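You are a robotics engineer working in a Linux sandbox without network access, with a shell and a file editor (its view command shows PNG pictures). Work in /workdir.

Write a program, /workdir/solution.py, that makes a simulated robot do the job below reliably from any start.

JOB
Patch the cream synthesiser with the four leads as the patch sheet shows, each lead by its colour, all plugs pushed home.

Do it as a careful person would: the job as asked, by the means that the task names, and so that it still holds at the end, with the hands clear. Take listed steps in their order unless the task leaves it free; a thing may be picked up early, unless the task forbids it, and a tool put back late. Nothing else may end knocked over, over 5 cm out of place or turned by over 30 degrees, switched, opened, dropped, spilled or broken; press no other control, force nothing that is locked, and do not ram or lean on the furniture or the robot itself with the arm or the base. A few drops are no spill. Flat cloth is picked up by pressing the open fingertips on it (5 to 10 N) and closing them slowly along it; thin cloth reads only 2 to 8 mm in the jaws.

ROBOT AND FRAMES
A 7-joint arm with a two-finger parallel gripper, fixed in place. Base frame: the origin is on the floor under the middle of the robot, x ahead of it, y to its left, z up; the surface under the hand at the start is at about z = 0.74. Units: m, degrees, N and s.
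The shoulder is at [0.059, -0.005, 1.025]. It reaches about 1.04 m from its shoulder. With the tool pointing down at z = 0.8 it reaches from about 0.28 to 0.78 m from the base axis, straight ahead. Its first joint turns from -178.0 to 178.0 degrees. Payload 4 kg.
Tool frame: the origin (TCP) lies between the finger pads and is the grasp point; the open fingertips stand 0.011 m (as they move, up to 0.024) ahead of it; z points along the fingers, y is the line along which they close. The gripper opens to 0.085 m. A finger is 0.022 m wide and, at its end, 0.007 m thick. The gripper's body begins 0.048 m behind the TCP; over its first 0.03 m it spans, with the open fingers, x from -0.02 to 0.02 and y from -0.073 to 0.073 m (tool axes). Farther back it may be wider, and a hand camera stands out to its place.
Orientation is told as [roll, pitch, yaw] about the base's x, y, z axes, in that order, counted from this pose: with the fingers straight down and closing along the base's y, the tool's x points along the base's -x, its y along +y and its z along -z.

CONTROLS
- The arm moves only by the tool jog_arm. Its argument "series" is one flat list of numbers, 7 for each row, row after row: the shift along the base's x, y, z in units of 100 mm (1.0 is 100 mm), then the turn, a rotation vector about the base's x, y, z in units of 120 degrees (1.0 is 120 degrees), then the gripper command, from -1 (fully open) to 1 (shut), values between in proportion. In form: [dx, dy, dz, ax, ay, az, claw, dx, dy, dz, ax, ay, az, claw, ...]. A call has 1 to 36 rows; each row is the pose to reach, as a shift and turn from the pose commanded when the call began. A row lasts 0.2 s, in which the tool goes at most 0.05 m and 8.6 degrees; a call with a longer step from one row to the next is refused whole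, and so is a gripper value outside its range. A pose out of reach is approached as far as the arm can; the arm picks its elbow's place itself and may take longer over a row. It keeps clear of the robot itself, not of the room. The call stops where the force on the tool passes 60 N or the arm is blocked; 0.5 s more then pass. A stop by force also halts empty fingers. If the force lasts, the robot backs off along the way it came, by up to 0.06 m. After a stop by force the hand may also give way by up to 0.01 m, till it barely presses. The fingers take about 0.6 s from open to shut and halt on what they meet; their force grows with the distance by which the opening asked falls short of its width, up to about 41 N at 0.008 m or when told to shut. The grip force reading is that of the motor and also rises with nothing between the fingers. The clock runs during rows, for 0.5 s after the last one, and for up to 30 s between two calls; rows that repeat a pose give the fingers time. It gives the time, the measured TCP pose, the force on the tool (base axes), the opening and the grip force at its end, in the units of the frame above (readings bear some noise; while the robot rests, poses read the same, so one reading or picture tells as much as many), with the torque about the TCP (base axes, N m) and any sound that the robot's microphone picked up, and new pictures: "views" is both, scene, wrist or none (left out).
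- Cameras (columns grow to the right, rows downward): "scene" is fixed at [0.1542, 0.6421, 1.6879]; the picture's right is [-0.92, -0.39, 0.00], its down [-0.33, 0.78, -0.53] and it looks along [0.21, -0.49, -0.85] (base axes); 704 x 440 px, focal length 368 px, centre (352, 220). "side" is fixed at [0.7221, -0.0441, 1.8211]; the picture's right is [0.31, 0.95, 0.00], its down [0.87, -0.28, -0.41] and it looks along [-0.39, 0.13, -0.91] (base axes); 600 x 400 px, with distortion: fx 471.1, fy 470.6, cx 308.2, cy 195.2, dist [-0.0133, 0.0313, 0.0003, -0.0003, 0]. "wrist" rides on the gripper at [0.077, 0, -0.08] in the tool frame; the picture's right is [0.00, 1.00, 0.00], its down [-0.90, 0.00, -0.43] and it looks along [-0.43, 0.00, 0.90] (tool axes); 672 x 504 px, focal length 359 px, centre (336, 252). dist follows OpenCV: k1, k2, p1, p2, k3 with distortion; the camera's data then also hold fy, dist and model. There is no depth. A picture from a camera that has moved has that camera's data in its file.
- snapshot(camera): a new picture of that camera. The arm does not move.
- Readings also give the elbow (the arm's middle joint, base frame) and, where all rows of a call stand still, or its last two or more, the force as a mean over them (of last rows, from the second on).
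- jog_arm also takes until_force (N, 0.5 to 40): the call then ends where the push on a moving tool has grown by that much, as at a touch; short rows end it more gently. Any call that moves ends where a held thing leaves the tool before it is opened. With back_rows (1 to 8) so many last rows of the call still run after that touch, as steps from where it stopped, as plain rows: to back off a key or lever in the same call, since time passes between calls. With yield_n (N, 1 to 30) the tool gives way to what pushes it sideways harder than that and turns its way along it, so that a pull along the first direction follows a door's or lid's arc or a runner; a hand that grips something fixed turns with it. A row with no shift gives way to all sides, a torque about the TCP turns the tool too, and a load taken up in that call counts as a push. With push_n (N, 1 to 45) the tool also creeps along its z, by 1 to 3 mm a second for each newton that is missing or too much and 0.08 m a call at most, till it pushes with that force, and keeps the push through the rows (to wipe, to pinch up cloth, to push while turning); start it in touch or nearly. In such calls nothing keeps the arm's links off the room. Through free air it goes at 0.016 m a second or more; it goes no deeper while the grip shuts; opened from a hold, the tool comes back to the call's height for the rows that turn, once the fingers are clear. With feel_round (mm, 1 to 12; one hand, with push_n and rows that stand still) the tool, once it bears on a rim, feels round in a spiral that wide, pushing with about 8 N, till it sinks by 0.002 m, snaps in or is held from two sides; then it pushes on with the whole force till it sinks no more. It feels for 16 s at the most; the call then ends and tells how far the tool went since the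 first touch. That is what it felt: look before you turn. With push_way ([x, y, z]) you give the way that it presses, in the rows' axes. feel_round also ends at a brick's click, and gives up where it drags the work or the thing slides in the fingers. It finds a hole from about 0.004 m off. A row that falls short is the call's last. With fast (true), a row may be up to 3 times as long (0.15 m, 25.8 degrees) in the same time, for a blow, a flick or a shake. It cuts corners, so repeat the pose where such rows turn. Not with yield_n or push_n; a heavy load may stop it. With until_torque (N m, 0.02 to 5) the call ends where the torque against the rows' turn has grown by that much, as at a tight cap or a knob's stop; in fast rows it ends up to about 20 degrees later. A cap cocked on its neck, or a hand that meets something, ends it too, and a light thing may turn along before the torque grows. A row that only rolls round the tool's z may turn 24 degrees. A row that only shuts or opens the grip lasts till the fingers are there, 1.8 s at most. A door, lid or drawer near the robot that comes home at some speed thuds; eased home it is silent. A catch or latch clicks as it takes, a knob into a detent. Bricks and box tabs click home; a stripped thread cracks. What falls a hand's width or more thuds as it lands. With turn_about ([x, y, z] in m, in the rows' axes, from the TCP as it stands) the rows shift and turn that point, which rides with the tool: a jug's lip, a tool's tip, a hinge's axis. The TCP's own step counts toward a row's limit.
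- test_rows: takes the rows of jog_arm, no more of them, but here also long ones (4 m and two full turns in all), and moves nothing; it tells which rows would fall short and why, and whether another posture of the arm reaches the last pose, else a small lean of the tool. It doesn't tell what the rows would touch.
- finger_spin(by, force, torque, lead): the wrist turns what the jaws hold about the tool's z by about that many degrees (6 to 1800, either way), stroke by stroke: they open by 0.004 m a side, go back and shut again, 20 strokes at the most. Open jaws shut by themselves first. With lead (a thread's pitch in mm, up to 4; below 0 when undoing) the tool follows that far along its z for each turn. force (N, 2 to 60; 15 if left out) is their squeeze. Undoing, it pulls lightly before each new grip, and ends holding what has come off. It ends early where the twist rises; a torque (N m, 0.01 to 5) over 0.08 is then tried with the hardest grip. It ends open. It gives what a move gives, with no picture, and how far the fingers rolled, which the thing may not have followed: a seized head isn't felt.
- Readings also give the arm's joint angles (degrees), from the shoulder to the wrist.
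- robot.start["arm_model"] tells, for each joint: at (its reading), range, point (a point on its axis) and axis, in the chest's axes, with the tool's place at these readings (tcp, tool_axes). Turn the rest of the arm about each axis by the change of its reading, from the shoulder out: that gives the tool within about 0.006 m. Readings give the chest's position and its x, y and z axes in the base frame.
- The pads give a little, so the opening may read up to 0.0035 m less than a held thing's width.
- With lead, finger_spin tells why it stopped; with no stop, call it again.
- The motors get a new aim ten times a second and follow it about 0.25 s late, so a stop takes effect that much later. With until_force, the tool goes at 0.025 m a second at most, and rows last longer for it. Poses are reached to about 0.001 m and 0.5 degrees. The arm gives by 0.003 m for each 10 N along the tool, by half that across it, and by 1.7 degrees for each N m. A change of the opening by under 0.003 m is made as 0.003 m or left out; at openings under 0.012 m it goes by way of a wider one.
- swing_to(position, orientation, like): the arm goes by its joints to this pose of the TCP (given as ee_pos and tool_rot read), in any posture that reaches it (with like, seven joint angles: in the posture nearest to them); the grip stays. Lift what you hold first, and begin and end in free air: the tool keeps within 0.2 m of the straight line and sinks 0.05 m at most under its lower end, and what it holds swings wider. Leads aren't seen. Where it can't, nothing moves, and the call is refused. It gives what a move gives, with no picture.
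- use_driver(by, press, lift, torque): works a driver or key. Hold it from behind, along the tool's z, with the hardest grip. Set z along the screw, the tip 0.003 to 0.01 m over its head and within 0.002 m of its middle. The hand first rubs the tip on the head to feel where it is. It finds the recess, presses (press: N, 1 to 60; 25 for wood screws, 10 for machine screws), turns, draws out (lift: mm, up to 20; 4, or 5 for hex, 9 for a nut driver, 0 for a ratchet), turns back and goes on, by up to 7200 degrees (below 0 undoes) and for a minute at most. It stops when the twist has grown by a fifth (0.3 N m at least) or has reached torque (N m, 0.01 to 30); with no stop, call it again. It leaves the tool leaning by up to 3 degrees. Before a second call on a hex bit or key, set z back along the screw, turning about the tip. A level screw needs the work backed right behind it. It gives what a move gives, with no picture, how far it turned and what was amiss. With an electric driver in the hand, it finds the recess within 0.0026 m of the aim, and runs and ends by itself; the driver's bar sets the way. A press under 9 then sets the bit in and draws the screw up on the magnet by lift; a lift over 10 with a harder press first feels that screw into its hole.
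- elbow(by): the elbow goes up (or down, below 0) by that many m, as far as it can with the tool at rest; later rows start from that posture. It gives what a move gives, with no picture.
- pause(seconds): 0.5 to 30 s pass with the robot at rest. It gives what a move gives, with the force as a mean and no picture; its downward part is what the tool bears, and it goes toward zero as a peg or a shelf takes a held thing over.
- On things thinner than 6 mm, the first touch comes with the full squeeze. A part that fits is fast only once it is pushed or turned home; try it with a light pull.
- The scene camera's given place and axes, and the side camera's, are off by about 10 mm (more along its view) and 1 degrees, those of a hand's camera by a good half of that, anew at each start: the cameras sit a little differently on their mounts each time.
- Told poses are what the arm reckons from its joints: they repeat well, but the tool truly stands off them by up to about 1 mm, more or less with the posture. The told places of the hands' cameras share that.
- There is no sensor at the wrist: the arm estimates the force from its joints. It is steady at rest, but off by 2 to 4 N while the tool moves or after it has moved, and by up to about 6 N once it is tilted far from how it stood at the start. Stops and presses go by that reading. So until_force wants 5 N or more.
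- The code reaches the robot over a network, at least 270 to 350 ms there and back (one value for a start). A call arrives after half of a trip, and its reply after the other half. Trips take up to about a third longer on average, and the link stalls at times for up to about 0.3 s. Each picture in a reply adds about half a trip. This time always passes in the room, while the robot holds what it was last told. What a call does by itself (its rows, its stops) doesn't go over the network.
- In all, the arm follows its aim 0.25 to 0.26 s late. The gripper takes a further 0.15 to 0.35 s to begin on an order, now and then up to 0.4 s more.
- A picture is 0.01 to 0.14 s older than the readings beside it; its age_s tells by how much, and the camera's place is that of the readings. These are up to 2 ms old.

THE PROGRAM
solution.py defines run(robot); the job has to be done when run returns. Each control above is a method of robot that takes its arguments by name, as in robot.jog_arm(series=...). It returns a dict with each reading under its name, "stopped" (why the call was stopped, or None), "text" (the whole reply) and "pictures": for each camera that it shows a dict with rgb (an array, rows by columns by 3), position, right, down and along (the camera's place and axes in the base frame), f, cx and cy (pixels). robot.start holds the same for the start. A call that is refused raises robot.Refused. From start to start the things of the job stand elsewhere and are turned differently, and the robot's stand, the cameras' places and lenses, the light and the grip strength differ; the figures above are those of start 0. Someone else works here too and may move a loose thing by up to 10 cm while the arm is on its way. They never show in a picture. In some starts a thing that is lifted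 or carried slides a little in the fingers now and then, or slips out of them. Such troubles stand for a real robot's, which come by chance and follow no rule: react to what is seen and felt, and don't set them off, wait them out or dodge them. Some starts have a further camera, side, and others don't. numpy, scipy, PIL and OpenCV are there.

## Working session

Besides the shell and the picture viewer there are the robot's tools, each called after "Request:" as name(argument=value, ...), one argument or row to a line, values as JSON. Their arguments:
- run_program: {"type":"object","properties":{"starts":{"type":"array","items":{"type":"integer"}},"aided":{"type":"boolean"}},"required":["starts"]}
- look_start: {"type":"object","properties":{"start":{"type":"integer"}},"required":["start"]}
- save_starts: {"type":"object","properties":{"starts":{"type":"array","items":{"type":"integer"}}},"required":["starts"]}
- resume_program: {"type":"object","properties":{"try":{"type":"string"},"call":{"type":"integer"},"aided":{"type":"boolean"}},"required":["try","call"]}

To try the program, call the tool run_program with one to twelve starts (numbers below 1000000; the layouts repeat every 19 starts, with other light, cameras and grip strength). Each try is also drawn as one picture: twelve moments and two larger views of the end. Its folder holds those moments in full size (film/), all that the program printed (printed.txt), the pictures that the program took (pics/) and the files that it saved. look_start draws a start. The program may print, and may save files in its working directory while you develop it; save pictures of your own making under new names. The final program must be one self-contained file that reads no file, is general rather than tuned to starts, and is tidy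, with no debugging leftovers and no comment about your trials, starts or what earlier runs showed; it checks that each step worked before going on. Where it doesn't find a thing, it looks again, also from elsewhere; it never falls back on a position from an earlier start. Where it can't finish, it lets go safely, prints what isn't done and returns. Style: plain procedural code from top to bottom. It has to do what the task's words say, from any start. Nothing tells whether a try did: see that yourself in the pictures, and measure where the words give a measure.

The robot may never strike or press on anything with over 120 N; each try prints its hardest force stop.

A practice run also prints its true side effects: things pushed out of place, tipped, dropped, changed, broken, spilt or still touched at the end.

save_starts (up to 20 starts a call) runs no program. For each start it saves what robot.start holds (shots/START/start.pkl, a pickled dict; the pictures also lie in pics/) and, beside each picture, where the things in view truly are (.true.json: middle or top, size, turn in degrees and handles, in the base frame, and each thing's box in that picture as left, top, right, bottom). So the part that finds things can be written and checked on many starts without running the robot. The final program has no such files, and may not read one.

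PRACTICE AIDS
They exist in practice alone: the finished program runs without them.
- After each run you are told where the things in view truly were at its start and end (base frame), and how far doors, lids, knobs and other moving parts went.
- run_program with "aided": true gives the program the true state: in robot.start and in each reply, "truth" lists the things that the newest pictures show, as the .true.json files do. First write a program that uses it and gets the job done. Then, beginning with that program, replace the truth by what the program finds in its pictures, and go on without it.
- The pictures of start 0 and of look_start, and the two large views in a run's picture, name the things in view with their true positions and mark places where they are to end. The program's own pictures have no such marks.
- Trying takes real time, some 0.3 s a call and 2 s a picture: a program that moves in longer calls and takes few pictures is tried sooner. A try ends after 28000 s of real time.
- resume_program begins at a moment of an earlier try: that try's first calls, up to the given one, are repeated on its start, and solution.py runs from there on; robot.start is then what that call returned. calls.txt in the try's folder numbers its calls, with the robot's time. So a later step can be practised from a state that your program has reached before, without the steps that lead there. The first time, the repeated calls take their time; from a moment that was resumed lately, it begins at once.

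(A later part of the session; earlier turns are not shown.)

Request:
run_program(
  starts=[1,5,7,8,9,11,16,21,31,36],
  aided=true,
)

```text
start 1: the program crashed; ended at 12 s after 3 calls; force stops 0; side effects: none; picture: runs/007_start1/film.png
truly, at the start (base frame, m): red patch lead middle [0.615, 0.487, 0.744]; red patch plug middle [0.482, 0.477, 0.747], turned 91.0 degrees; red patch plug middle [0.485, 0.517, 0.747], turned -100.0 degrees; blue patch lead middle [0.61, -0.014, 0.744]; blue patch plug middle [0.503, -0.093, 0.747], turned 124.0 degrees; blue patch plug middle [0.484, -0.058, 0.747], turned -68.0 degrees; yellow patch lead middle [0.539, -0.144, 0.744]; yellow patch plug middle [0.407, -0.163, 0.747], turned 96.0 degrees; yellow patch plug middle [0.407, -0.123, 0.747], turned -96.0 degrees; green patch lead middle [0.582, -0.255, 0.744]; green patch plug middle [0.449, -0.248, 0.747], turned 85.0 degrees; green patch plug middle [0.457, -0.209, 0.747], turned -108.0 degrees; patch synthesiser modulator knob middle [0.608, 0.197, 0.807], turned to 135.0 degrees (shut 0.0, open 270.0); patch synthesiser middle [0.538, 0.231, 0.77], turned -82.0 degrees; patch synthesiser filter knob middle [0.596, 0.281, 0.807], turned to 135.0 degrees (shut 0.0, open 270.0); patch synthesiser amplifier knob middle [0.619, 0.113, 0.807], turned to 135.0 degrees (shut 0.0, open 270.0)
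truly, at the end (base frame, m): red patch lead middle [0.615, 0.487, 0.744]; red patch plug middle [0.482, 0.477, 0.747], turned 91.0 degrees; red patch plug middle [0.485, 0.517, 0.747], turned -100.0 degrees; blue patch lead middle [0.61, -0.014, 0.744]; blue patch plug middle [0.503, -0.093, 0.747], turned 124.0 degrees; blue patch plug middle [0.484, -0.058, 0.747], turned -68.0 degrees; yellow patch lead middle [0.539, -0.144, 0.744]; yellow patch plug middle [0.407, -0.163, 0.747], turned 96.0 degrees; yellow patch plug middle [0.407, -0.123, 0.747], turned -96.0 degrees; green patch lead middle [0.582, -0.255, 0.744]; green patch plug middle [0.449, -0.248, 0.747], turned 85.0 degrees; green patch plug middle [0.457, -0.209, 0.747], turned -108.0 degrees
truly, parts that move: patch synthesiser modulator knob turns from 0 (shut) to 270 (open) degrees: 135 at the start, 135 to 135 on the way, 135 at the end; patch synthesiser filter knob turns from 0 (shut) to 270 (open) degrees: 135 at the start, 135 to 135 on the way, 135 at the end; patch synthesiser amplifier knob turns from 0 (shut) to 270 (open) degrees: 135 at the start, 135 to 135 on the way, 135 at the end
 t 1.3 p [0.4253, 0.1743, 1.1704] rot [0.1, -0.1, 0.0] F [0.5, -1.0, -0.5] T [0.12, 0.0, 0.0] gap 0.0852 gf 0.0 q [1.7, 15.5, -34.1, 68.3, 8.7, 98.5, 146.5] stopped None
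want [ -5.7  -2.1 -28.7  74.    7.5  87.4 -22.2]
 t 10.9 p [0.4303, 0.1196, 1.2549] rot [0.1, 22.0, -179.9] F [-0.2, 0.2, -1.1] T [-0.05, -0.12, 0.07] gap 0.0852 gf 0.1 q [-0.4, -2.0, -23.6, 73.9, 7.8, 87.6, -22.2] stopped None
  return _methods._mean(a, axis=axis, dtype=dtype,
  ret = ret.dtype.type(ret / rcount)
  r = _umath_linalg.det(a, signature=signature)
Traceback (most recent call last):
  File "solution.py", line 90, in run
    swing(*view([0.74,C[1],0.86],0.45,0,145)); snap(tag='sheet')
    ~~~~~^^^^^^^^^^^^^^^^^^^^^^^^^^^^^^^^^^^^
  File "solution.py", line 65, in swing
    if q is None: q=postures(p,R)[0][0]
                    ~~~~~~~~^^^^^
  File "solution.py", line 56, in postures
    q,e=ik(p,R,q); q=q[e<5e-4]
        ~~^^^^^^^
  File "solution.py", line 47, in ik
    e=np.concatenate([p-pp,0.3*Rot.from_matrix(R@RR.transpose(0,2,1)).as_rotvec()],1)
                               ~~~~~~~~~~~~~~~^^^^^^^^^^^^^^^^^^^^^^^
  File "scipy/spatial/transform/_rotation.pyx", line 1159, in scipy.spatial.transform._rotation.Rotation.from_matrix
numpy.linalg.LinAlgError: SVD did not converge

start 5: the program crashed; ended at 12 s after 3 calls; force stops 0; side effects: none; picture: runs/007_start5/film.png
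truly, at the start (base frame, m): red patch lead middle [0.434, 0.594, 0.744]; red patch plug middle [0.318, 0.53, 0.747], turned 116.0 degrees; red patch plug middle [0.304, 0.568, 0.747], turned -75.0 degrees; blue patch lead middle [0.548, -0.069, 0.743]; blue patch plug middle [0.414, -0.067, 0.747], turned -121.0 degrees; blue patch plug middle [0.421, -0.028, 0.747], turned -120.0 degrees; yellow patch lead middle [0.428, -0.028, 0.745]; yellow patch plug middle [0.293, -0.033, 0.747], turned 81.0 degrees; yellow patch plug middle [0.3, 0.007, 0.747], turned 81.0 degrees; green patch lead middle [0.473, -0.127, 0.746]; green patch plug middle [0.363, -0.201, 0.747], turned -72.0 degrees; green patch plug middle [0.344, -0.165, 0.747], turned -65.0 degrees; patch synthesiser amplifier knob middle [0.479, 0.111, 0.807], turned to 135.0 degrees (shut 0.0, open 270.0); patch synthesiser modulator knob middle [0.487, 0.196, 0.807], turned to 135.0 degrees (shut 0.0, open 270.0); patch synthesiser filter knob middle [0.495, 0.28, 0.807], turned to 135.0 degrees (shut 0.0, open 270.0); patch synthesiser middle [0.428, 0.244, 0.77], turned -96.0 degrees
truly, at the end (base frame, m): red patch lead middle [0.434, 0.594, 0.744]; red patch plug middle [0.318, 0.53, 0.747], turned 116.0 degrees; red patch plug middle [0.304, 0.568, 0.747], turned -75.0 degrees; blue patch lead middle [0.548, -0.069, 0.743]; blue patch plug middle [0.414, -0.067, 0.747], turned -121.0 degrees; blue patch plug middle [0.421, -0.028, 0.747], turned -120.0 degrees; yellow patch lead middle [0.428, -0.028, 0.745]; yellow patch plug middle [0.293, -0.033, 0.747], turned 81.0 degrees; yellow patch plug middle [0.3, 0.007, 0.747], turned 81.0 degrees; green patch lead middle [0.473, -0.127, 0.746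]; green patch plug middle [0.363, -0.201, 0.747], turned -72.0 degrees; green patch plug middle [0.344, -0.165, 0.747], turned -65.0 degrees
truly, parts that move: patch synthesiser amplifier knob turns from 0 (shut) to 270 (open) degrees: 135 at the start, 135 to 135 on the way, 135 at the end; patch synthesiser modulator knob turns from 0 (shut) to 270 (open) degrees: 135 at the start, 135 to 135 on the way, 135 at the end; patch synthesiser filter knob turns from 0 (shut) to 270 (open) degrees: 135 at the start, 135 to 135 on the way, 135 at the end
 t 1.3 p [0.4788, 0.1374, 1.1705] rot [0.1, -0.2, 0.0] F [1.0, 1.0, -1.5] T [-0.21, 0.15, -0.12] gap 0.0851 gf 0.0 q [-9.4, 23.9, -48.6, 60.8, 18.1, 102.0, 147.3] stopped None
want [ -84.2    2.8 -110.8   73.2   12.1   87.9  -24.5]
 t 11.0 p [0.4299, 0.1198, 1.2545] rot [0.4, 22.0, -179.6] F [1.2, 0.8, -1.2] T [-0.06, -0.01, -0.13] gap 0.0851 gf 0.1 q [-76.2, 3.8, -105.1, 73.2, 14.2, 88.2, -26.0] stopped None
  return _methods._mean(a, axis=axis, dtype=dtype,
  ret = ret.dtype.type(ret / rcount)
  r = _umath_linalg.det(a, signature=signature)
Traceback (most recent call last):
  File "solution.py", line 90, in run
    swing(*view([0.74,C[1],0.86],0.45,0,145)); snap(tag='sheet')
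    ~~~~~^^^^^^^^^^^^^^^^^^^^^^^^^^^^^^^^^^^^
  File "solution.py", line 65, in swing
    if q is None: q=postures(p,R)[0][0]
                    ~~~~~~~~^^^^^
  File "solution.py", line 56, in postures
    q,e=ik(p,R,q); q=q[e<5e-4]
        ~~^^^^^^^
  File "solution.py", line 47, in ik
    e=np.concatenate([p-pp,0.3*Rot.from_matrix(R@RR.transpose(0,2,1)).as_rotvec()],1)
                               ~~~~~~~~~~~~~~~^^^^^^^^^^^^^^^^^^^^^^^
  File "scipy/spatial/transform/_rotation.pyx", line 1159, in scipy.spatial.transform._rotation.Rotation.from_matrix
numpy.linalg.LinAlgError: SVD did not converge

start 7: the program crashed; ended at 9 s after 3 calls; force stops 0; side effects: none; picture: runs/007_start7/film.png
truly, at the start (base frame, m): red patch lead middle [0.497, 0.423, 0.744]; red patch plug middle [0.367, 0.453, 0.747], turned 74.0 degrees; red patch plug middle [0.382, 0.491, 0.747], turned -117.0 degrees; blue patch lead middle [0.52, -0.123, 0.744]; blue patch plug middle [0.386, -0.116, 0.747], turned 84.0 degrees; blue patch plug middle [0.395, -0.077, 0.747], turned -108.0 degrees; yellow patch lead middle [0.455, -0.209, 0.744]; yellow patch plug middle [0.322, -0.221, 0.747], turned 93.0 degrees; yellow patch plug middle [0.324, -0.181, 0.747], turned -100.0 degrees; green patch lead middle [0.498, -0.288, 0.744]; green patch plug middle [0.365, -0.302, 0.747], turned 95.0 degrees; green patch plug middle [0.367, -0.262, 0.747], turned -99.0 degrees; patch synthesiser amplifier knob middle [0.498, 0.059, 0.807], turned to 135.0 degrees (shut 0.0, open 270.0)
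truly, at the end (base frame, m): red patch lead middle [0.497, 0.423, 0.744]; red patch plug middle [0.367, 0.453, 0.747], turned 74.0 degrees; red patch plug middle [0.382, 0.491, 0.747], turned -117.0 degrees; blue patch lead middle [0.52, -0.123, 0.744]; blue patch plug middle [0.386, -0.116, 0.747], turned 84.0 degrees; blue patch plug middle [0.395, -0.077, 0.747], turned -108.0 degrees; yellow patch lead middle [0.455, -0.209, 0.744]; yellow patch plug middle [0.322, -0.221, 0.747], turned 93.0 degrees; yellow patch plug middle [0.324, -0.181, 0.747], turned -100.0 degrees; green patch lead middle [0.498, -0.288, 0.744]; green patch plug middle [0.365, -0.302, 0.747], turned 95.0 degrees; green patch plug middle [0.367, -0.262, 0.747], turned -99.0 degrees
truly, parts that move: patch synthesiser amplifier knob turns from 0 (shut) to 270 (open) degrees: 135 at the start, 135 to 135 on the way, 135 at the end
 t 1.1 p [0.4031, -0.2213, 1.1698] rot [-0.1, -0.1, 0.1] F [-0.7, 1.7, 1.3] T [-0.19, 0.02, -0.07] gap 0.0851 gf 0.1 q [-9.4, 13.9, 33.1, 69.4, -7.7, 98.6, -139.3] stopped None
want [ -84.2    2.8 -110.7   73.2   12.1   87.8  -24.5]
 t 8.3 p [0.4301, 0.1195, 1.2544] rot [0.1, 22.0, 180.0] F [0.4, 0.0, 0.1] T [0.04, 0.2, -0.05] gap 0.0851 gf 0.1 q [-78.3, 3.5, -106.4, 73.2, 13.4, 88.1, -25.6] stopped None
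  return _methods._mean(a, axis=axis, dtype=dtype,
  ret = ret.dtype.type(ret / rcount)
  r = _umath_linalg.det(a, signature=signature)
Traceback (most recent call last):
  File "solution.py", line 90, in run
    swing(*view([0.74,C[1],0.86],0.45,0,145)); snap(tag='sheet')
    ~~~~~^^^^^^^^^^^^^^^^^^^^^^^^^^^^^^^^^^^^
  File "solution.py", line 65, in swing
    if q is None: q=postures(p,R)[0][0]
                    ~~~~~~~~^^^^^
  File "solution.py", line 56, in postures
    q,e=ik(p,R,q); q=q[e<5e-4]
        ~~^^^^^^^
  File "solution.py", line 47, in ik
    e=np.concatenate([p-pp,0.3*Rot.from_matrix(R@RR.transpose(0,2,1)).as_rotvec()],1)
                               ~~~~~~~~~~~~~~~^^^^^^^^^^^^^^^^^^^^^^^
  File "scipy/spatial/transform/_rotation.pyx", line 1159, in scipy.spatial.transform._rotation.Rotation.from_matrix
numpy.linalg.LinAlgError: SVD did not converge

start 8: the program crashed; ended at 11 s after 3 calls; force stops 0; side effects: none; picture: runs/007_start8/film.png
truly, at the start (base frame, m): red patch lead middle [0.619, 0.661, 0.744]; red patch plug middle [0.518, 0.574, 0.747], turned 128.0 degrees; red patch plug middle [0.497, 0.608, 0.747], turned -64.0 degrees; blue patch lead middle [0.629, -0.078, 0.744]; blue patch plug middle [0.499, -0.046, 0.747], turned -121.0 degrees; blue patch plug middle [0.515, -0.009, 0.747], turned -120.0 degrees; yellow patch lead middle [0.539, -0.11, 0.745]; yellow patch plug middle [0.406, -0.118, 0.747], turned 87.0 degrees; yellow patch plug middle [0.409, -0.078, 0.747], turned 88.0 degrees; green patch lead middle [0.628, -0.176, 0.744]; green patch plug middle [0.498, -0.206, 0.747], turned 103.0 degrees; green patch plug middle [0.495, -0.166, 0.747], turned 99.0 degrees; patch synthesiser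 amplifier knob middle [0.587, 0.1, 0.807], turned to 135.0 degrees (shut 0.0, open 270.0); patch synthesiser modulator knob middle [0.592, 0.185, 0.807], turned to 135.0 degrees (shut 0.0, open 270.0); patch synthesiser middle [0.53, 0.231, 0.77], turned -93.0 degrees; patch synthesiser filter knob middle [0.596, 0.27, 0.807], turned to 135.0 degrees (shut 0.0, open 270.0)
truly, at the end (base frame, m): red patch lead middle [0.619, 0.661, 0.744]; red patch plug middle [0.518, 0.574, 0.747], turned 128.0 degrees; red patch plug middle [0.497, 0.608, 0.747], turned -64.0 degrees; blue patch lead middle [0.629, -0.078, 0.744]; blue patch plug middle [0.499, -0.046, 0.747], turned -121.0 degrees; blue patch plug middle [0.515, -0.009, 0.747], turned -120.0 degrees; yellow patch lead middle [0.539, -0.11, 0.745]; yellow patch plug middle [0.406, -0.118, 0.747], turned 87.0 degrees; yellow patch plug middle [0.409, -0.078, 0.747], turned 88.0 degrees; green patch lead middle [0.628, -0.176, 0.744]; green patch plug middle [0.498, -0.206, 0.747], turned 103.0 degrees; green patch plug middle [0.495, -0.166, 0.747], turned 99.0 degrees
truly, parts that move: patch synthesiser amplifier knob turns from 0 (shut) to 270 (open) degrees: 135 at the start, 135 to 135 on the way, 135 at the end; patch synthesiser modulator knob turns from 0 (shut) to 270 (open) degrees: 135 at the start, 135 to 135 on the way, 135 at the end; patch synthesiser filter knob turns from 0 (shut) to 270 (open) degrees: 135 at the start, 135 to 135 on the way, 135 at the end
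 t 1.3 p [0.4366, 0.0759, 1.1698] rot [0.0, -0.1, 0.0] F [-0.7, 0.0, -0.8] T [0.08, -0.08, -0.08] gap 0.0851 gf 0.1 q [-36.7, 26.6, -82.6, 71.3, 27.3, 103.3, 141.7] stopped None
want [-11.5  -2.  -34.1  73.8   7.2  87.4 -21.7]
 t 10.5 p [0.4299, 0.1199, 1.2541] rot [0.3, 22.0, -179.7] F [-0.4, -0.3, -1.1] T [0.06, -0.23, -0.14] gap 0.0851 gf 0.1 q [-18.4, -1.9, -40.7, 73.7, 7.1, 87.5, -21.3] stopped None
  return _methods._mean(a, axis=axis, dtype=dtype,
  ret = ret.dtype.type(ret / rcount)
  r = _umath_linalg.det(a, signature=signature)
Traceback (most recent call last):
  File "solution.py", line 90, in run
    swing(*view([0.74,C[1],0.86],0.45,0,145)); snap(tag='sheet')
    ~~~~~^^^^^^^^^^^^^^^^^^^^^^^^^^^^^^^^^^^^
  File "solution.py", line 65, in swing
    if q is None: q=postures(p,R)[0][0]
                    ~~~~~~~~^^^^^
  File "solution.py", line 56, in postures
    q,e=ik(p,R,q); q=q[e<5e-4]
        ~~^^^^^^^
  File "solution.py", line 47, in ik
    e=np.concatenate([p-pp,0.3*Rot.from_matrix(R@RR.transpose(0,2,1)).as_rotvec()],1)
                               ~~~~~~~~~~~~~~~^^^^^^^^^^^^^^^^^^^^^^^
  File "scipy/spatial/transform/_rotation.pyx", line 1159, in scipy.spatial.transform._rotation.Rotation.from_matrix
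numpy.linalg.LinAlgError: SVD did not converge

start 9: the program crashed; ended at 12 s after 3 calls; force stops 0; side effects: none; picture: runs/007_start9/film.png
truly, at the start (base frame, m): red patch lead middle [0.538, 0.442, 0.744]; red patch plug middle [0.406, 0.427, 0.747], turned 93.0 degrees; red patch plug middle [0.407, 0.468, 0.747], turned -98.0 degrees; blue patch lead middle [0.465, -0.139, 0.744]; blue patch plug middle [0.333, -0.154, 0.747], turned 97.0 degrees; blue patch plug middle [0.334, -0.114, 0.747], turned -98.0 degrees; yellow patch lead middle [0.453, -0.216, 0.744]; yellow patch plug middle [0.32, -0.227, 0.747], turned 93.0 degrees; yellow patch plug middle [0.323, -0.187, 0.747], turned -105.0 degrees; green patch lead middle [0.446, -0.307, 0.744]; green patch plug middle [0.313, -0.305, 0.747], turned 91.0 degrees; green patch plug middle [0.32, -0.266, 0.747], turned -106.0 degrees; patch synthesiser amplifier knob middle [0.503, -0.03, 0.807], turned to 135.0 degrees (shut 0.0, open 270.0); patch synthesiser modulator knob middle [0.508, 0.055, 0.807], turned to 135.0 degrees (shut 0.0, open 270.0); patch synthesiser filter knob middle [0.514, 0.139, 0.807], turned to 135.0 degrees (shut 0.0, open 270.0); patch synthesiser middle [0.447, 0.101, 0.77], turned -94.0 degrees
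truly, at the end (base frame, m): red patch lead middle [0.538, 0.442, 0.744]; red patch plug middle [0.406, 0.427, 0.747], turned 93.0 degrees; red patch plug middle [0.407, 0.468, 0.747], turned -98.0 degrees; blue patch lead middle [0.465, -0.139, 0.744]; blue patch plug middle [0.333, -0.154, 0.747], turned 97.0 degrees; blue patch plug middle [0.334, -0.114, 0.747], turned -98.0 degrees; yellow patch lead middle [0.453, -0.216, 0.744]; yellow patch plug middle [0.32, -0.227, 0.747], turned 93.0 degrees; yellow patch plug middle [0.323, -0.187, 0.747], turned -105.0 degrees; green patch lead middle [0.446, -0.307, 0.744]; green patch plug middle [0.313, -0.305, 0.747], turned 91.0 degrees; green patch plug middle [0.32, -0.266, 0.747], turned -106.0 degrees
truly, parts that move: patch synthesiser amplifier knob turns from 0 (shut) to 270 (open) degrees: 135 at the start, 135 to 135 on the way, 135 at the end; patch synthesiser modulator knob turns from 0 (shut) to 270 (open) degrees: 135 at the start, 135 to 135 on the way, 135 at the end; patch synthesiser filter knob turns from 0 (shut) to 270 (open) degrees: 135 at the start, 135 to 135 on the way, 135 at the end
 1.1 p [0.4579, -0.0413, 1.1705] rot [0.1, -0.1, 0.0] F [0.4, -0.8, -0.4] T [0.15, 0.08, 0.07] gap 0.0853 gf 0.0 q [125.5, -38.9, 77.0, 71.4, 41.4, 112.3, 146.6] stopped None
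want [ -84.3    2.8 -110.8   73.2   12.2   87.8  -24.5]
 t 11.6 p [0.4299, 0.1203, 1.2546] rot [-0.1, 22.1, -179.9] F [-1.2, -0.9, -0.2] T [0.29, -0.14, 0.26] gap 0.0853 gf 0.1 q [-78.7, 3.9, -107.3, 73.4, 13.8, 87.9, -26.0] stopped None
  return _methods._mean(a, axis=axis, dtype=dtype,
  ret = ret.dtype.type(ret / rcount)
  r = _umath_linalg.det(a, signature=signature)
Traceback (most recent call last):
  File "solution.py", line 90, in run
    swing(*view([0.74,C[1],0.86],0.45,0,145)); snap(tag='sheet')
    ~~~~~^^^^^^^^^^^^^^^^^^^^^^^^^^^^^^^^^^^^
  File "solution.py", line 65, in swing
    if q is None: q=postures(p,R)[0][0]
                    ~~~~~~~~^^^^^
  File "solution.py", line 56, in postures
    q,e=ik(p,R,q); q=q[e<5e-4]
        ~~^^^^^^^
  File "solution.py", line 47, in ik
    e=np.concatenate([p-pp,0.3*Rot.from_matrix(R@RR.transpose(0,2,1)).as_rotvec()],1)
                               ~~~~~~~~~~~~~~~^^^^^^^^^^^^^^^^^^^^^^^
  File "scipy/spatial/transform/_rotation.pyx", line 1159, in scipy.spatial.transform._rotation.Rotation.from_matrix
numpy.linalg.LinAlgError: SVD did not converge

start 11: the program crashed; ended at 12 s after 3 calls; force stops 0; side effects: none; picture: runs/007_start11/film.png
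truly, at the start (base frame, m): red patch lead middle [0.529, 0.524, 0.744]; red patch plug middle [0.414, 0.457, 0.747], turned 117.0 degrees; red patch plug middle [0.399, 0.495, 0.747], turned -74.0 degrees; blue patch lead middle [0.524, -0.079, 0.744]; blue patch plug middle [0.408, -0.143, 0.747], turned -165.0 degrees; blue patch plug middle [0.394, -0.106, 0.747], turned -76.0 degrees; yellow patch lead middle [0.43, -0.194, 0.744]; yellow patch plug middle [0.296, -0.188, 0.747], turned 86.0 degrees; yellow patch plug middle [0.304, -0.148, 0.747], turned -158.0 degrees; green patch lead middle [0.522, -0.29, 0.744]; green patch plug middle [0.389, -0.294, 0.747], turned 90.0 degrees; green patch plug middle [0.394, -0.254, 0.747], turned -104.0 degrees; patch synthesiser filter knob middle [0.466, 0.213, 0.807], turned to 135.0 degrees (shut 0.0, open 270.0); patch synthesiser oscillator knob middle [0.441, 0.295, 0.807], turned to 135.0 degrees (shut 0.0, open 270.0); patch synthesiser modulator knob middle [0.491, 0.132, 0.807], turned to 135.0 degrees (shut 0.0, open 270.0); patch synthesiser middle [0.417, 0.154, 0.77], turned -73.0 degrees
truly, at the end (base frame, m): red patch lead middle [0.529, 0.524, 0.744]; red patch plug middle [0.414, 0.457, 0.747], turned 117.0 degrees; red patch plug middle [0.399, 0.495, 0.747], turned -74.0 degrees; blue patch lead middle [0.524, -0.079, 0.744]; blue patch plug middle [0.408, -0.143, 0.747], turned -165.0 degrees; blue patch plug middle [0.394, -0.106, 0.747], turned -76.0 degrees; yellow patch lead middle [0.43, -0.194, 0.744]; yellow patch plug middle [0.296, -0.188, 0.747], turned 86.0 degrees; yellow patch plug middle [0.304, -0.148, 0.747], turned -158.0 degrees; green patch lead middle [0.522, -0.29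, 0.744]; green patch plug middle [0.389, -0.294, 0.747], turned 90.0 degrees; green patch plug middle [0.394, -0.254, 0.747], turned -104.0 degrees
truly, parts that move: patch synthesiser filter knob turns from 0 (shut) to 270 (open) degrees: 135 at the start, 135 to 135 on the way, 135 at the end; patch synthesiser oscillator knob turns from 0 (shut) to 270 (open) degrees: 135 at the start, 135 to 135 on the way, 135 at the end; patch synthesiser modulator knob turns from 0 (shut) to 270 (open) degrees: 135 at the start, 135 to 135 on the way, 135 at the end; patch synthesiser amplifier knob turns from 0 (shut) to 270 (open) degrees: 135 at the start, 135 to 135 on the way, 135 at the end
 t 1.3 p [0.4872, 0.2404, 1.1702] rot [0.1, -0.1, 0.0] F [-2.0, 0.9, -1.1] T [-0.19, -0.1, 0.06] gap 0.0853 gf 0.0 q [18.1, 27.7, -23.5, 49.3, 11.1, 104.6, 143.7] stopped None
want [ -84.2    2.7 -110.6   73.1   12.    87.9  -24.3]
 t 10.9 p [0.4301, 0.1199, 1.2545] rot [-0.1, 22.1, 180.0] F [-2.1, -0.8, -2.2] T [0.2, -0.42, 0.27] gap 0.0853 gf 0.1 q [-76.5, 4.2, -105.9, 73.3, 14.4, 88.0, -26.7] stopped None
  return _methods._mean(a, axis=axis, dtype=dtype,
  ret = ret.dtype.type(ret / rcount)
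  r = _umath_linalg.det(a, signature=signature)
Traceback (most recent call last):
  File "solution.py", line 90, in run
    swing(*view([0.74,C[1],0.86],0.45,0,145)); snap(tag='sheet')
    ~~~~~^^^^^^^^^^^^^^^^^^^^^^^^^^^^^^^^^^^^
  File "solution.py", line 65, in swing
    if q is None: q=postures(p,R)[0][0]
                    ~~~~~~~~^^^^^
  File "solution.py", line 56, in postures
    q,e=ik(p,R,q); q=q[e<5e-4]
        ~~^^^^^^^
  File "solution.py", line 47, in ik
    e=np.concatenate([p-pp,0.3*Rot.from_matrix(R@RR.transpose(0,2,1)).as_rotvec()],1)
                               ~~~~~~~~~~~~~~~^^^^^^^^^^^^^^^^^^^^^^^
  File "scipy/spatial/transform/_rotation.pyx", line 1159, in scipy.spatial.transform._rotation.Rotation.from_matrix
numpy.linalg.LinAlgError: SVD did not converge

start 16: the program crashed; ended at 10 s after 3 calls; force stops 0; side effects: none; picture: runs/007_start16/film.png
truly, at the start (base frame, m): red patch lead middle [0.507, 0.55, 0.744]; red patch plug middle [0.392, 0.482, 0.747], turned 118.0 degrees; red patch plug middle [0.377, 0.519, 0.747], turned -73.0 degrees; blue patch lead middle [0.482, -0.095, 0.744]; blue patch plug middle [0.349, -0.11, 0.747], turned 120.0 degrees; blue patch plug middle [0.351, -0.07, 0.747], turned -99.0 degrees; yellow patch lead middle [0.496, -0.156, 0.747]; yellow patch plug middle [0.364, -0.18, 0.747], turned 92.0 degrees; yellow patch plug middle [0.364, -0.14, 0.747], turned 106.0 degrees; green patch lead middle [0.563, -0.208, 0.744]; green patch plug middle [0.439, -0.256, 0.747], turned 117.0 degrees; green patch plug middle [0.429, -0.217, 0.747], turned 108.0 degrees; patch synthesiser amplifier knob middle [0.523, 0.026, 0.807], turned to 135.0 degrees (shut 0.0, open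 270.0); patch synthesiser modulator knob middle [0.548, 0.107, 0.807], turned to 135.0 degrees (shut 0.0, open 270.0); patch synthesiser middle [0.499, 0.166, 0.77], turned -107.0 degrees; patch synthesiser filter knob middle [0.573, 0.188, 0.807], turned to 135.0 degrees (shut 0.0, open 270.0)
truly, at the end (base frame, m): red patch lead middle [0.507, 0.55, 0.744]; red patch plug middle [0.392, 0.482, 0.747], turned 118.0 degrees; red patch plug middle [0.377, 0.519, 0.747], turned -73.0 degrees; blue patch lead middle [0.482, -0.095, 0.744]; blue patch plug middle [0.349, -0.11, 0.747], turned 120.0 degrees; blue patch plug middle [0.351, -0.07, 0.747], turned -99.0 degrees; yellow patch lead middle [0.496, -0.156, 0.747]; yellow patch plug middle [0.364, -0.18, 0.747], turned 92.0 degrees; yellow patch plug middle [0.364, -0.14, 0.747], turned 106.0 degrees; green patch lead middle [0.563, -0.208, 0.744]; green patch plug middle [0.439, -0.256, 0.747], turned 117.0 degrees; green patch plug middle [0.429, -0.217, 0.747], turned 108.0 degrees
truly, parts that move: patch synthesiser amplifier knob turns from 0 (shut) to 270 (open) degrees: 135 at the start, 135 to 135 on the way, 135 at the end; patch synthesiser modulator knob turns from 0 (shut) to 270 (open) degrees: 135 at the start, 135 to 135 on the way, 135 at the end; patch synthesiser filter knob turns from 0 (shut) to 270 (open) degrees: 135 at the start, 135 to 135 on the way, 135 at the end
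 t 1.3 p [0.4723, -0.1052, 1.17] rot [-0.2, -0.2, 0.1] F [-0.8, 0.0, 0.1] T [0.04, -0.08, 0.01] gap 0.0851 gf 0.1 q [7.8, 16.6, 33.4, 66.1, -9.1, 99.6, -157.0] stopped None
want [ -84.3    2.8 -110.8   73.2   12.1   87.8  -24.4]
 t 9.0 p [0.4301, 0.1199, 1.2543] rot [0.0, 22.0, 179.8] F [0.9, -0.3, 1.4] T [0.04, 0.26, 0.01] gap 0.0851 gf 0.0 q [-78.9, 3.5, -107.0, 73.3, 13.4, 88.0, -25.9] stopped None
  return _methods._mean(a, axis=axis, dtype=dtype,
  ret = ret.dtype.type(ret / rcount)
  r = _umath_linalg.det(a, signature=signature)
Traceback (most recent call last):
  File "solution.py", line 90, in run
    swing(*view([0.74,C[1],0.86],0.45,0,145)); snap(tag='sheet')
    ~~~~~^^^^^^^^^^^^^^^^^^^^^^^^^^^^^^^^^^^^
  File "solution.py", line 65, in swing
    if q is None: q=postures(p,R)[0][0]
                    ~~~~~~~~^^^^^
  File "solution.py", line 56, in postures
    q,e=ik(p,R,q); q=q[e<5e-4]
        ~~^^^^^^^
  File "solution.py", line 47, in ik
    e=np.concatenate([p-pp,0.3*Rot.from_matrix(R@RR.transpose(0,2,1)).as_rotvec()],1)
                               ~~~~~~~~~~~~~~~^^^^^^^^^^^^^^^^^^^^^^^
  File "scipy/spatial/transform/_rotation.pyx", line 1159, in scipy.spatial.transform._rotation.Rotation.from_matrix
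numpy.linalg.LinAlgError: SVD did not converge

start 21: the program crashed; ended at 10 s after 3 calls; force stops 0; side effects: none; picture: runs/007_start21/film.png
truly, at the start (base frame, m): red patch lead middle [0.464, 0.458, 0.744]; red patch plug middle [0.333, 0.483, 0.747], turned 76.0 degrees; red patch plug middle [0.347, 0.521, 0.747], turned -115.0 degrees; blue patch lead middle [0.511, -0.132, 0.744]; blue patch plug middle [0.38, -0.157, 0.747], turned 99.0 degrees; blue patch plug middle [0.379, -0.117, 0.747], turned -94.0 degrees; yellow patch lead middle [0.496, -0.207, 0.744]; yellow patch plug middle [0.364, -0.23, 0.747], turned 110.0 degrees; yellow patch plug middle [0.364, -0.19, 0.747], turned -122.0 degrees; green patch lead middle [0.52, -0.279, 0.744]; green patch plug middle [0.39, -0.308, 0.747], turned 104.0 degrees; green patch plug middle [0.386, -0.268, 0.747], turned -90.0 degrees; patch synthesiser amplifier knob middle [0.546, 0.045, 0.807], turned to 135.0 degrees (shut 0.0, open 270.0); patch synthesiser modulator knob middle [0.524, 0.127, 0.807], turned to 135.0 degrees (shut 0.0, open 270.0); patch synthesiser middle [0.451, 0.152, 0.77], turned -75.0 degrees; patch synthesiser filter knob middle [0.502, 0.209, 0.807], turned to 135.0 degrees (shut 0.0, open 270.0)
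truly, at the end (base frame, m): red patch lead middle [0.464, 0.458, 0.744]; red patch plug middle [0.333, 0.483, 0.747], turned 76.0 degrees; red patch plug middle [0.347, 0.521, 0.747], turned -115.0 degrees; blue patch lead middle [0.511, -0.132, 0.744]; blue patch plug middle [0.38, -0.157, 0.747], turned 99.0 degrees; blue patch plug middle [0.379, -0.117, 0.747], turned -94.0 degrees; yellow patch lead middle [0.496, -0.207, 0.744]; yellow patch plug middle [0.364, -0.23, 0.747], turned 110.0 degrees; yellow patch plug middle [0.364, -0.19, 0.747], turned -122.0 degrees; green patch lead middle [0.52, -0.279, 0.744]; green patch plug middle [0.39, -0.308, 0.747], turned 104.0 degrees; green patch plug middle [0.386, -0.268, 0.747], turned -90.0 degrees
truly, parts that move: patch synthesiser amplifier knob turns from 0 (shut) to 270 (open) degrees: 135 at the start, 135 to 135 on the way, 135 at the end; patch synthesiser modulator knob turns from 0 (shut) to 270 (open) degrees: 135 at the start, 135 to 135 on the way, 135 at the end; patch synthesiser filter knob turns from 0 (shut) to 270 (open) degrees: 135 at the start, 135 to 135 on the way, 135 at the end
 t 1.1 p [0.4537, -0.0729, 1.1697] rot [-0.1, -0.1, 0.0] F [-0.3, 0.5, -0.2] T [-0.04, -0.11, -0.39] gap 0.0853 gf 0.0 q [4.6, 12.1, 20.6, 70.5, -4.2, 98.0, -165.0] stopped None
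want [ -84.3    2.9 -110.9   73.3   12.2   87.7  -24.5]
 t 9.2 p [0.4302, 0.1198, 1.2543] rot [-0.1, 22.0, 180.0] F [-0.5, 1.5, 1.4] T [-0.25, 0.12, -0.3] gap 0.0853 gf 0.2 q [-79.0, 3.6, -106.9, 73.3, 13.2, 87.9, -25.5] stopped None
  return _methods._mean(a, axis=axis, dtype=dtype,
  ret = ret.dtype.type(ret / rcount)
  r = _umath_linalg.det(a, signature=signature)
Traceback (most recent call last):
  File "solution.py", line 90, in run
    swing(*view([0.74,C[1],0.86],0.45,0,145)); snap(tag='sheet')
    ~~~~~^^^^^^^^^^^^^^^^^^^^^^^^^^^^^^^^^^^^
  File "solution.py", line 65, in swing
    if q is None: q=postures(p,R)[0][0]
                    ~~~~~~~~^^^^^
  File "solution.py", line 56, in postures
    q,e=ik(p,R,q); q=q[e<5e-4]
        ~~^^^^^^^
  File "solution.py", line 47, in ik
    e=np.concatenate([p-pp,0.3*Rot.from_matrix(R@RR.transpose(0,2,1)).as_rotvec()],1)
                               ~~~~~~~~~~~~~~~^^^^^^^^^^^^^^^^^^^^^^^
  File "scipy/spatial/transform/_rotation.pyx", line 1159, in scipy.spatial.transform._rotation.Rotation.from_matrix
numpy.linalg.LinAlgError: SVD did not converge

start 31: the program crashed; ended at 9 s after 3 calls; force stops 0; side effects: none; picture: runs/007_start31/film.png
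truly, at the start (base frame, m): red patch lead middle [0.592, 0.576, 0.744]; red patch plug middle [0.467, 0.531, 0.747], turned 107.0 degrees; red patch plug middle [0.459, 0.57, 0.747], turned -84.0 degrees; blue patch lead middle [0.499, 0.024, 0.744]; blue patch plug middle [0.384, -0.044, 0.747], turned 118.0 degrees; blue patch plug middle [0.369, -0.007, 0.747], turned -74.0 degrees; yellow patch lead middle [0.496, -0.104, 0.744]; yellow patch plug middle [0.364, -0.13, 0.747], turned 117.0 degrees; yellow patch plug middle [0.364, -0.09, 0.747], turned -98.0 degrees; green patch lead middle [0.474, -0.176, 0.744]; green patch plug middle [0.344, -0.204, 0.747], turned 106.0 degrees; green patch plug middle [0.34, -0.164, 0.747], turned -96.0 degrees
truly, at the end (base frame, m): red patch lead middle [0.592, 0.576, 0.744]; red patch plug middle [0.467, 0.531, 0.747], turned 107.0 degrees; red patch plug middle [0.459, 0.57, 0.747], turned -84.0 degrees; blue patch lead middle [0.499, 0.024, 0.744]; blue patch plug middle [0.384, -0.044, 0.747], turned 118.0 degrees; blue patch plug middle [0.369, -0.007, 0.747], turned -74.0 degrees; yellow patch lead middle [0.496, -0.104, 0.744]; yellow patch plug middle [0.364, -0.13, 0.747], turned 117.0 degrees; yellow patch plug middle [0.364, -0.09, 0.747], turned -98.0 degrees; green patch lead middle [0.474, -0.176, 0.744]; green patch plug middle [0.344, -0.204, 0.747], turned 106.0 degrees; green patch plug middle [0.34, -0.164, 0.747], turned -96.0 degrees
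 t 1.5 p [0.3683, -0.2722, 1.1697] rot [-0.1, 0.0, 0.1] F [-1.7, 0.4, 0.5] T [0.02, -0.39, -0.18] gap 0.0851 gf 0.1 q [-33.7, 13.6, 11.2, 68.2, -2.6, 98.4, -135.8] stopped None
want [-11.6  -2.  -34.   73.8   7.2  87.4 -21.8]
 t 8.2 p [0.43, 0.1199, 1.2549] rot [0.1, 21.9, -179.9] F [0.5, 1.1, 0.2] T [0.17, 0.09, 0.06] gap 0.0851 gf 0.1 q [-1.1, -1.9, -24.5, 73.8, 7.9, 87.8, -22.3] stopped None
  return _methods._mean(a, axis=axis, dtype=dtype,
  ret = ret.dtype.type(ret / rcount)
  r = _umath_linalg.det(a, signature=signature)
Traceback (most recent call last):
  File "solution.py", line 90, in run
    swing(*view([0.74,C[1],0.86],0.45,0,145)); snap(tag='sheet')
    ~~~~~^^^^^^^^^^^^^^^^^^^^^^^^^^^^^^^^^^^^
  File "solution.py", line 65, in swing
    if q is None: q=postures(p,R)[0][0]
                    ~~~~~~~~^^^^^
  File "solution.py", line 56, in postures
    q,e=ik(p,R,q); q=q[e<5e-4]
        ~~^^^^^^^
  File "solution.py", line 47, in ik
    e=np.concatenate([p-pp,0.3*Rot.from_matrix(R@RR.transpose(0,2,1)).as_rotvec()],1)
                               ~~~~~~~~~~~~~~~^^^^^^^^^^^^^^^^^^^^^^^
  File "scipy/spatial/transform/_rotation.pyx", line 1159, in scipy.spatial.transform._rotation.Rotation.from_matrix
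numpy.linalg.LinAlgError: SVD did not converge

start 36: the program crashed; ended at 9 s after 3 calls; force stops 0; side effects: none; picture: runs/007_start36/film.png
truly, at the start (base frame, m): red patch lead middle [0.476, 0.434, 0.744]; red patch plug middle [0.351, 0.479, 0.747], turned 67.0 degrees; red patch plug middle [0.37, 0.515, 0.747], turned -124.0 degrees; blue patch lead middle [0.43, -0.153, 0.746]; blue patch plug middle [0.296, -0.155, 0.747], turned 82.0 degrees; blue patch plug middle [0.304, -0.115, 0.747], turned -138.0 degrees; yellow patch lead middle [0.522, -0.206, 0.745]; yellow patch plug middle [0.39, -0.229, 0.747], turned -98.0 degrees; yellow patch plug middle [0.39, -0.189, 0.747], turned 94.0 degrees; green patch lead middle [0.464, -0.267, 0.744]; green patch plug middle [0.339, -0.309, 0.747], turned -153.0 degrees; green patch plug middle [0.33, -0.27, 0.747], turned 107.0 degrees; patch synthesiser amplifier knob middle [0.489, -0.012, 0.807], turned to 135.0 degrees (shut 0.0, open 270.0); patch synthesiser modulator knob middle [0.497, 0.072, 0.807], turned to 135.0 degrees (shut 0.0, open 270.0)
truly, at the end (base frame, m): red patch lead middle [0.476, 0.434, 0.744]; red patch plug middle [0.351, 0.479, 0.747], turned 67.0 degrees; red patch plug middle [0.37, 0.515, 0.747], turned -124.0 degrees; blue patch lead middle [0.43, -0.153, 0.746]; blue patch plug middle [0.296, -0.155, 0.747], turned 82.0 degrees; blue patch plug middle [0.304, -0.115, 0.747], turned -138.0 degrees; yellow patch lead middle [0.522, -0.206, 0.745]; yellow patch plug middle [0.39, -0.229, 0.747], turned -98.0 degrees; yellow patch plug middle [0.39, -0.189, 0.747], turned 94.0 degrees; green patch lead middle [0.464, -0.267, 0.744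]; green patch plug middle [0.339, -0.309, 0.747], turned -153.0 degrees; green patch plug middle [0.33, -0.27, 0.747], turned 107.0 degrees
truly, parts that move: patch synthesiser amplifier knob turns from 0 (shut) to 270 (open) degrees: 135 at the start, 135 to 135 on the way, 135 at the end; patch synthesiser modulator knob turns from 0 (shut) to 270 (open) degrees: 135 at the start, 135 to 135 on the way, 135 at the end
 t 1.5 p [0.4693, -0.2745, 1.1699] rot [-0.2, 0.0, 0.2] F [-0.5, 0.1, 0.2] T [-0.03, -0.01, 0.05] gap 0.0851 gf 0.2 q [-19.9, 27.3, 29.2, 49.9, -13.3, 105.3, -137.0] stopped None
want [ -84.1    2.6 -110.5   73.1   11.9   87.8  -24.3]
 t 8.5 p [0.4302, 0.1202, 1.2547] rot [-0.1, 22.0, 179.8] F [-1.1, -2.0, 2.4] T [0.39, 0.03, 0.12] gap 0.0851 gf 0.1 q [-78.8, 3.4, -106.7, 73.2, 13.2, 88.0, -25.7] stopped None
  return _methods._mean(a, axis=axis, dtype=dtype,
  ret = ret.dtype.type(ret / rcount)
  r = _umath_linalg.det(a, signature=signature)
Traceback (most recent call last):
  File "solution.py", line 90, in run
    swing(*view([0.74,C[1],0.86],0.45,0,145)); snap(tag='sheet')
    ~~~~~^^^^^^^^^^^^^^^^^^^^^^^^^^^^^^^^^^^^
  File "solution.py", line 65, in swing
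    if q is None: q=postures(p,R)[0][0]
                    ~~~~~~~~^^^^^
  File "solution.py", line 56, in postures
    q,e=ik(p,R,q); q=q[e<5e-4]
        ~~^^^^^^^
  File "solution.py", line 47, in ik
    e=np.concatenate([p-pp,0.3*Rot.from_matrix(R@RR.transpose(0,2,1)).as_rotvec()],1)
                               ~~~~~~~~~~~~~~~^^^^^^^^^^^^^^^^^^^^^^^
  File "scipy/spatial/transform/_rotation.pyx", line 1159, in scipy.spatial.transform._rotation.Rotation.from_matrix
numpy.linalg.LinAlgError: SVD did not converge
```

```bash
cd /workdir; ls -la --time-style=full-iso runs/*/log.pkl runs/*/solution.py
```

```text
-rw-r--r-- 1 agent agent 16805317 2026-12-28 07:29:22.534672972 +0000 runs/002_start0/log.pkl
-rw-r--r-- 1 agent agent     2308 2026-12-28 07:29:00.481867286 +0000 runs/002_start0/solution.py
-rw-r--r-- 1 agent agent  7839708 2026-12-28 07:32:08.818679986 +0000 runs/003_start0/log.pkl
-rw-r--r-- 1 agent agent     5133 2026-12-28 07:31:27.062197618 +0000 runs/003_start0/solution.py
-rw-r--r-- 1 agent agent 14780320 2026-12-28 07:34:36.086686197 +0000 runs/004_start0/log.pkl
-rw-r--r-- 1 agent agent     5625 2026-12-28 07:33:46.917040820 +0000 runs/004_start0/solution.py
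-rw-r--r-- 1 agent agent  7744372 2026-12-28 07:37:40.348172673 +0000 runs/005_start0/log.pkl
-rw-r--r-- 1 agent agent     5907 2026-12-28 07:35:48.874771321 +0000 runs/005_start0/solution.py
-rw-r--r-- 1 agent agent     5037 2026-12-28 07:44:32.029471240 +0000 runs/007_start1/solution.py
-rw-r--r-- 1 agent agent     5037 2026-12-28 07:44:30.882548420 +0000 runs/007_start11/solution.py
-rw-r--r-- 1 agent agent     5037 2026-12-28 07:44:30.680228025 +0000 runs/007_start16/solution.py
-rw-r--r-- 1 agent agent     5037 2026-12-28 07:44:13.848965286 +0000 runs/007_start21/solution.py
-rw-r--r-- 1 agent agent     5037 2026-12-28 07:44:31.266130574 +0000 runs/007_start31/solution.py
-rw-r--r-- 1 agent agent     5037 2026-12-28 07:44:13.671014039 +0000 runs/007_start36/solution.py
-rw-r--r-- 1 agent agent     5037 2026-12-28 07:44:44.832372637 +0000 runs/007_start5/solution.py
-rw-r--r-- 1 agent agent     5037 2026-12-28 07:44:13.950920729 +0000 runs/007_start7/solution.py
-rw-r--r-- 1 agent agent     5037 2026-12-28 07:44:13.557217708 +0000 runs/007_start8/solution.py
-rw-r--r-- 1 agent agent     5037 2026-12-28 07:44:46.027039312 +0000 runs/007_start9/solution.py
```

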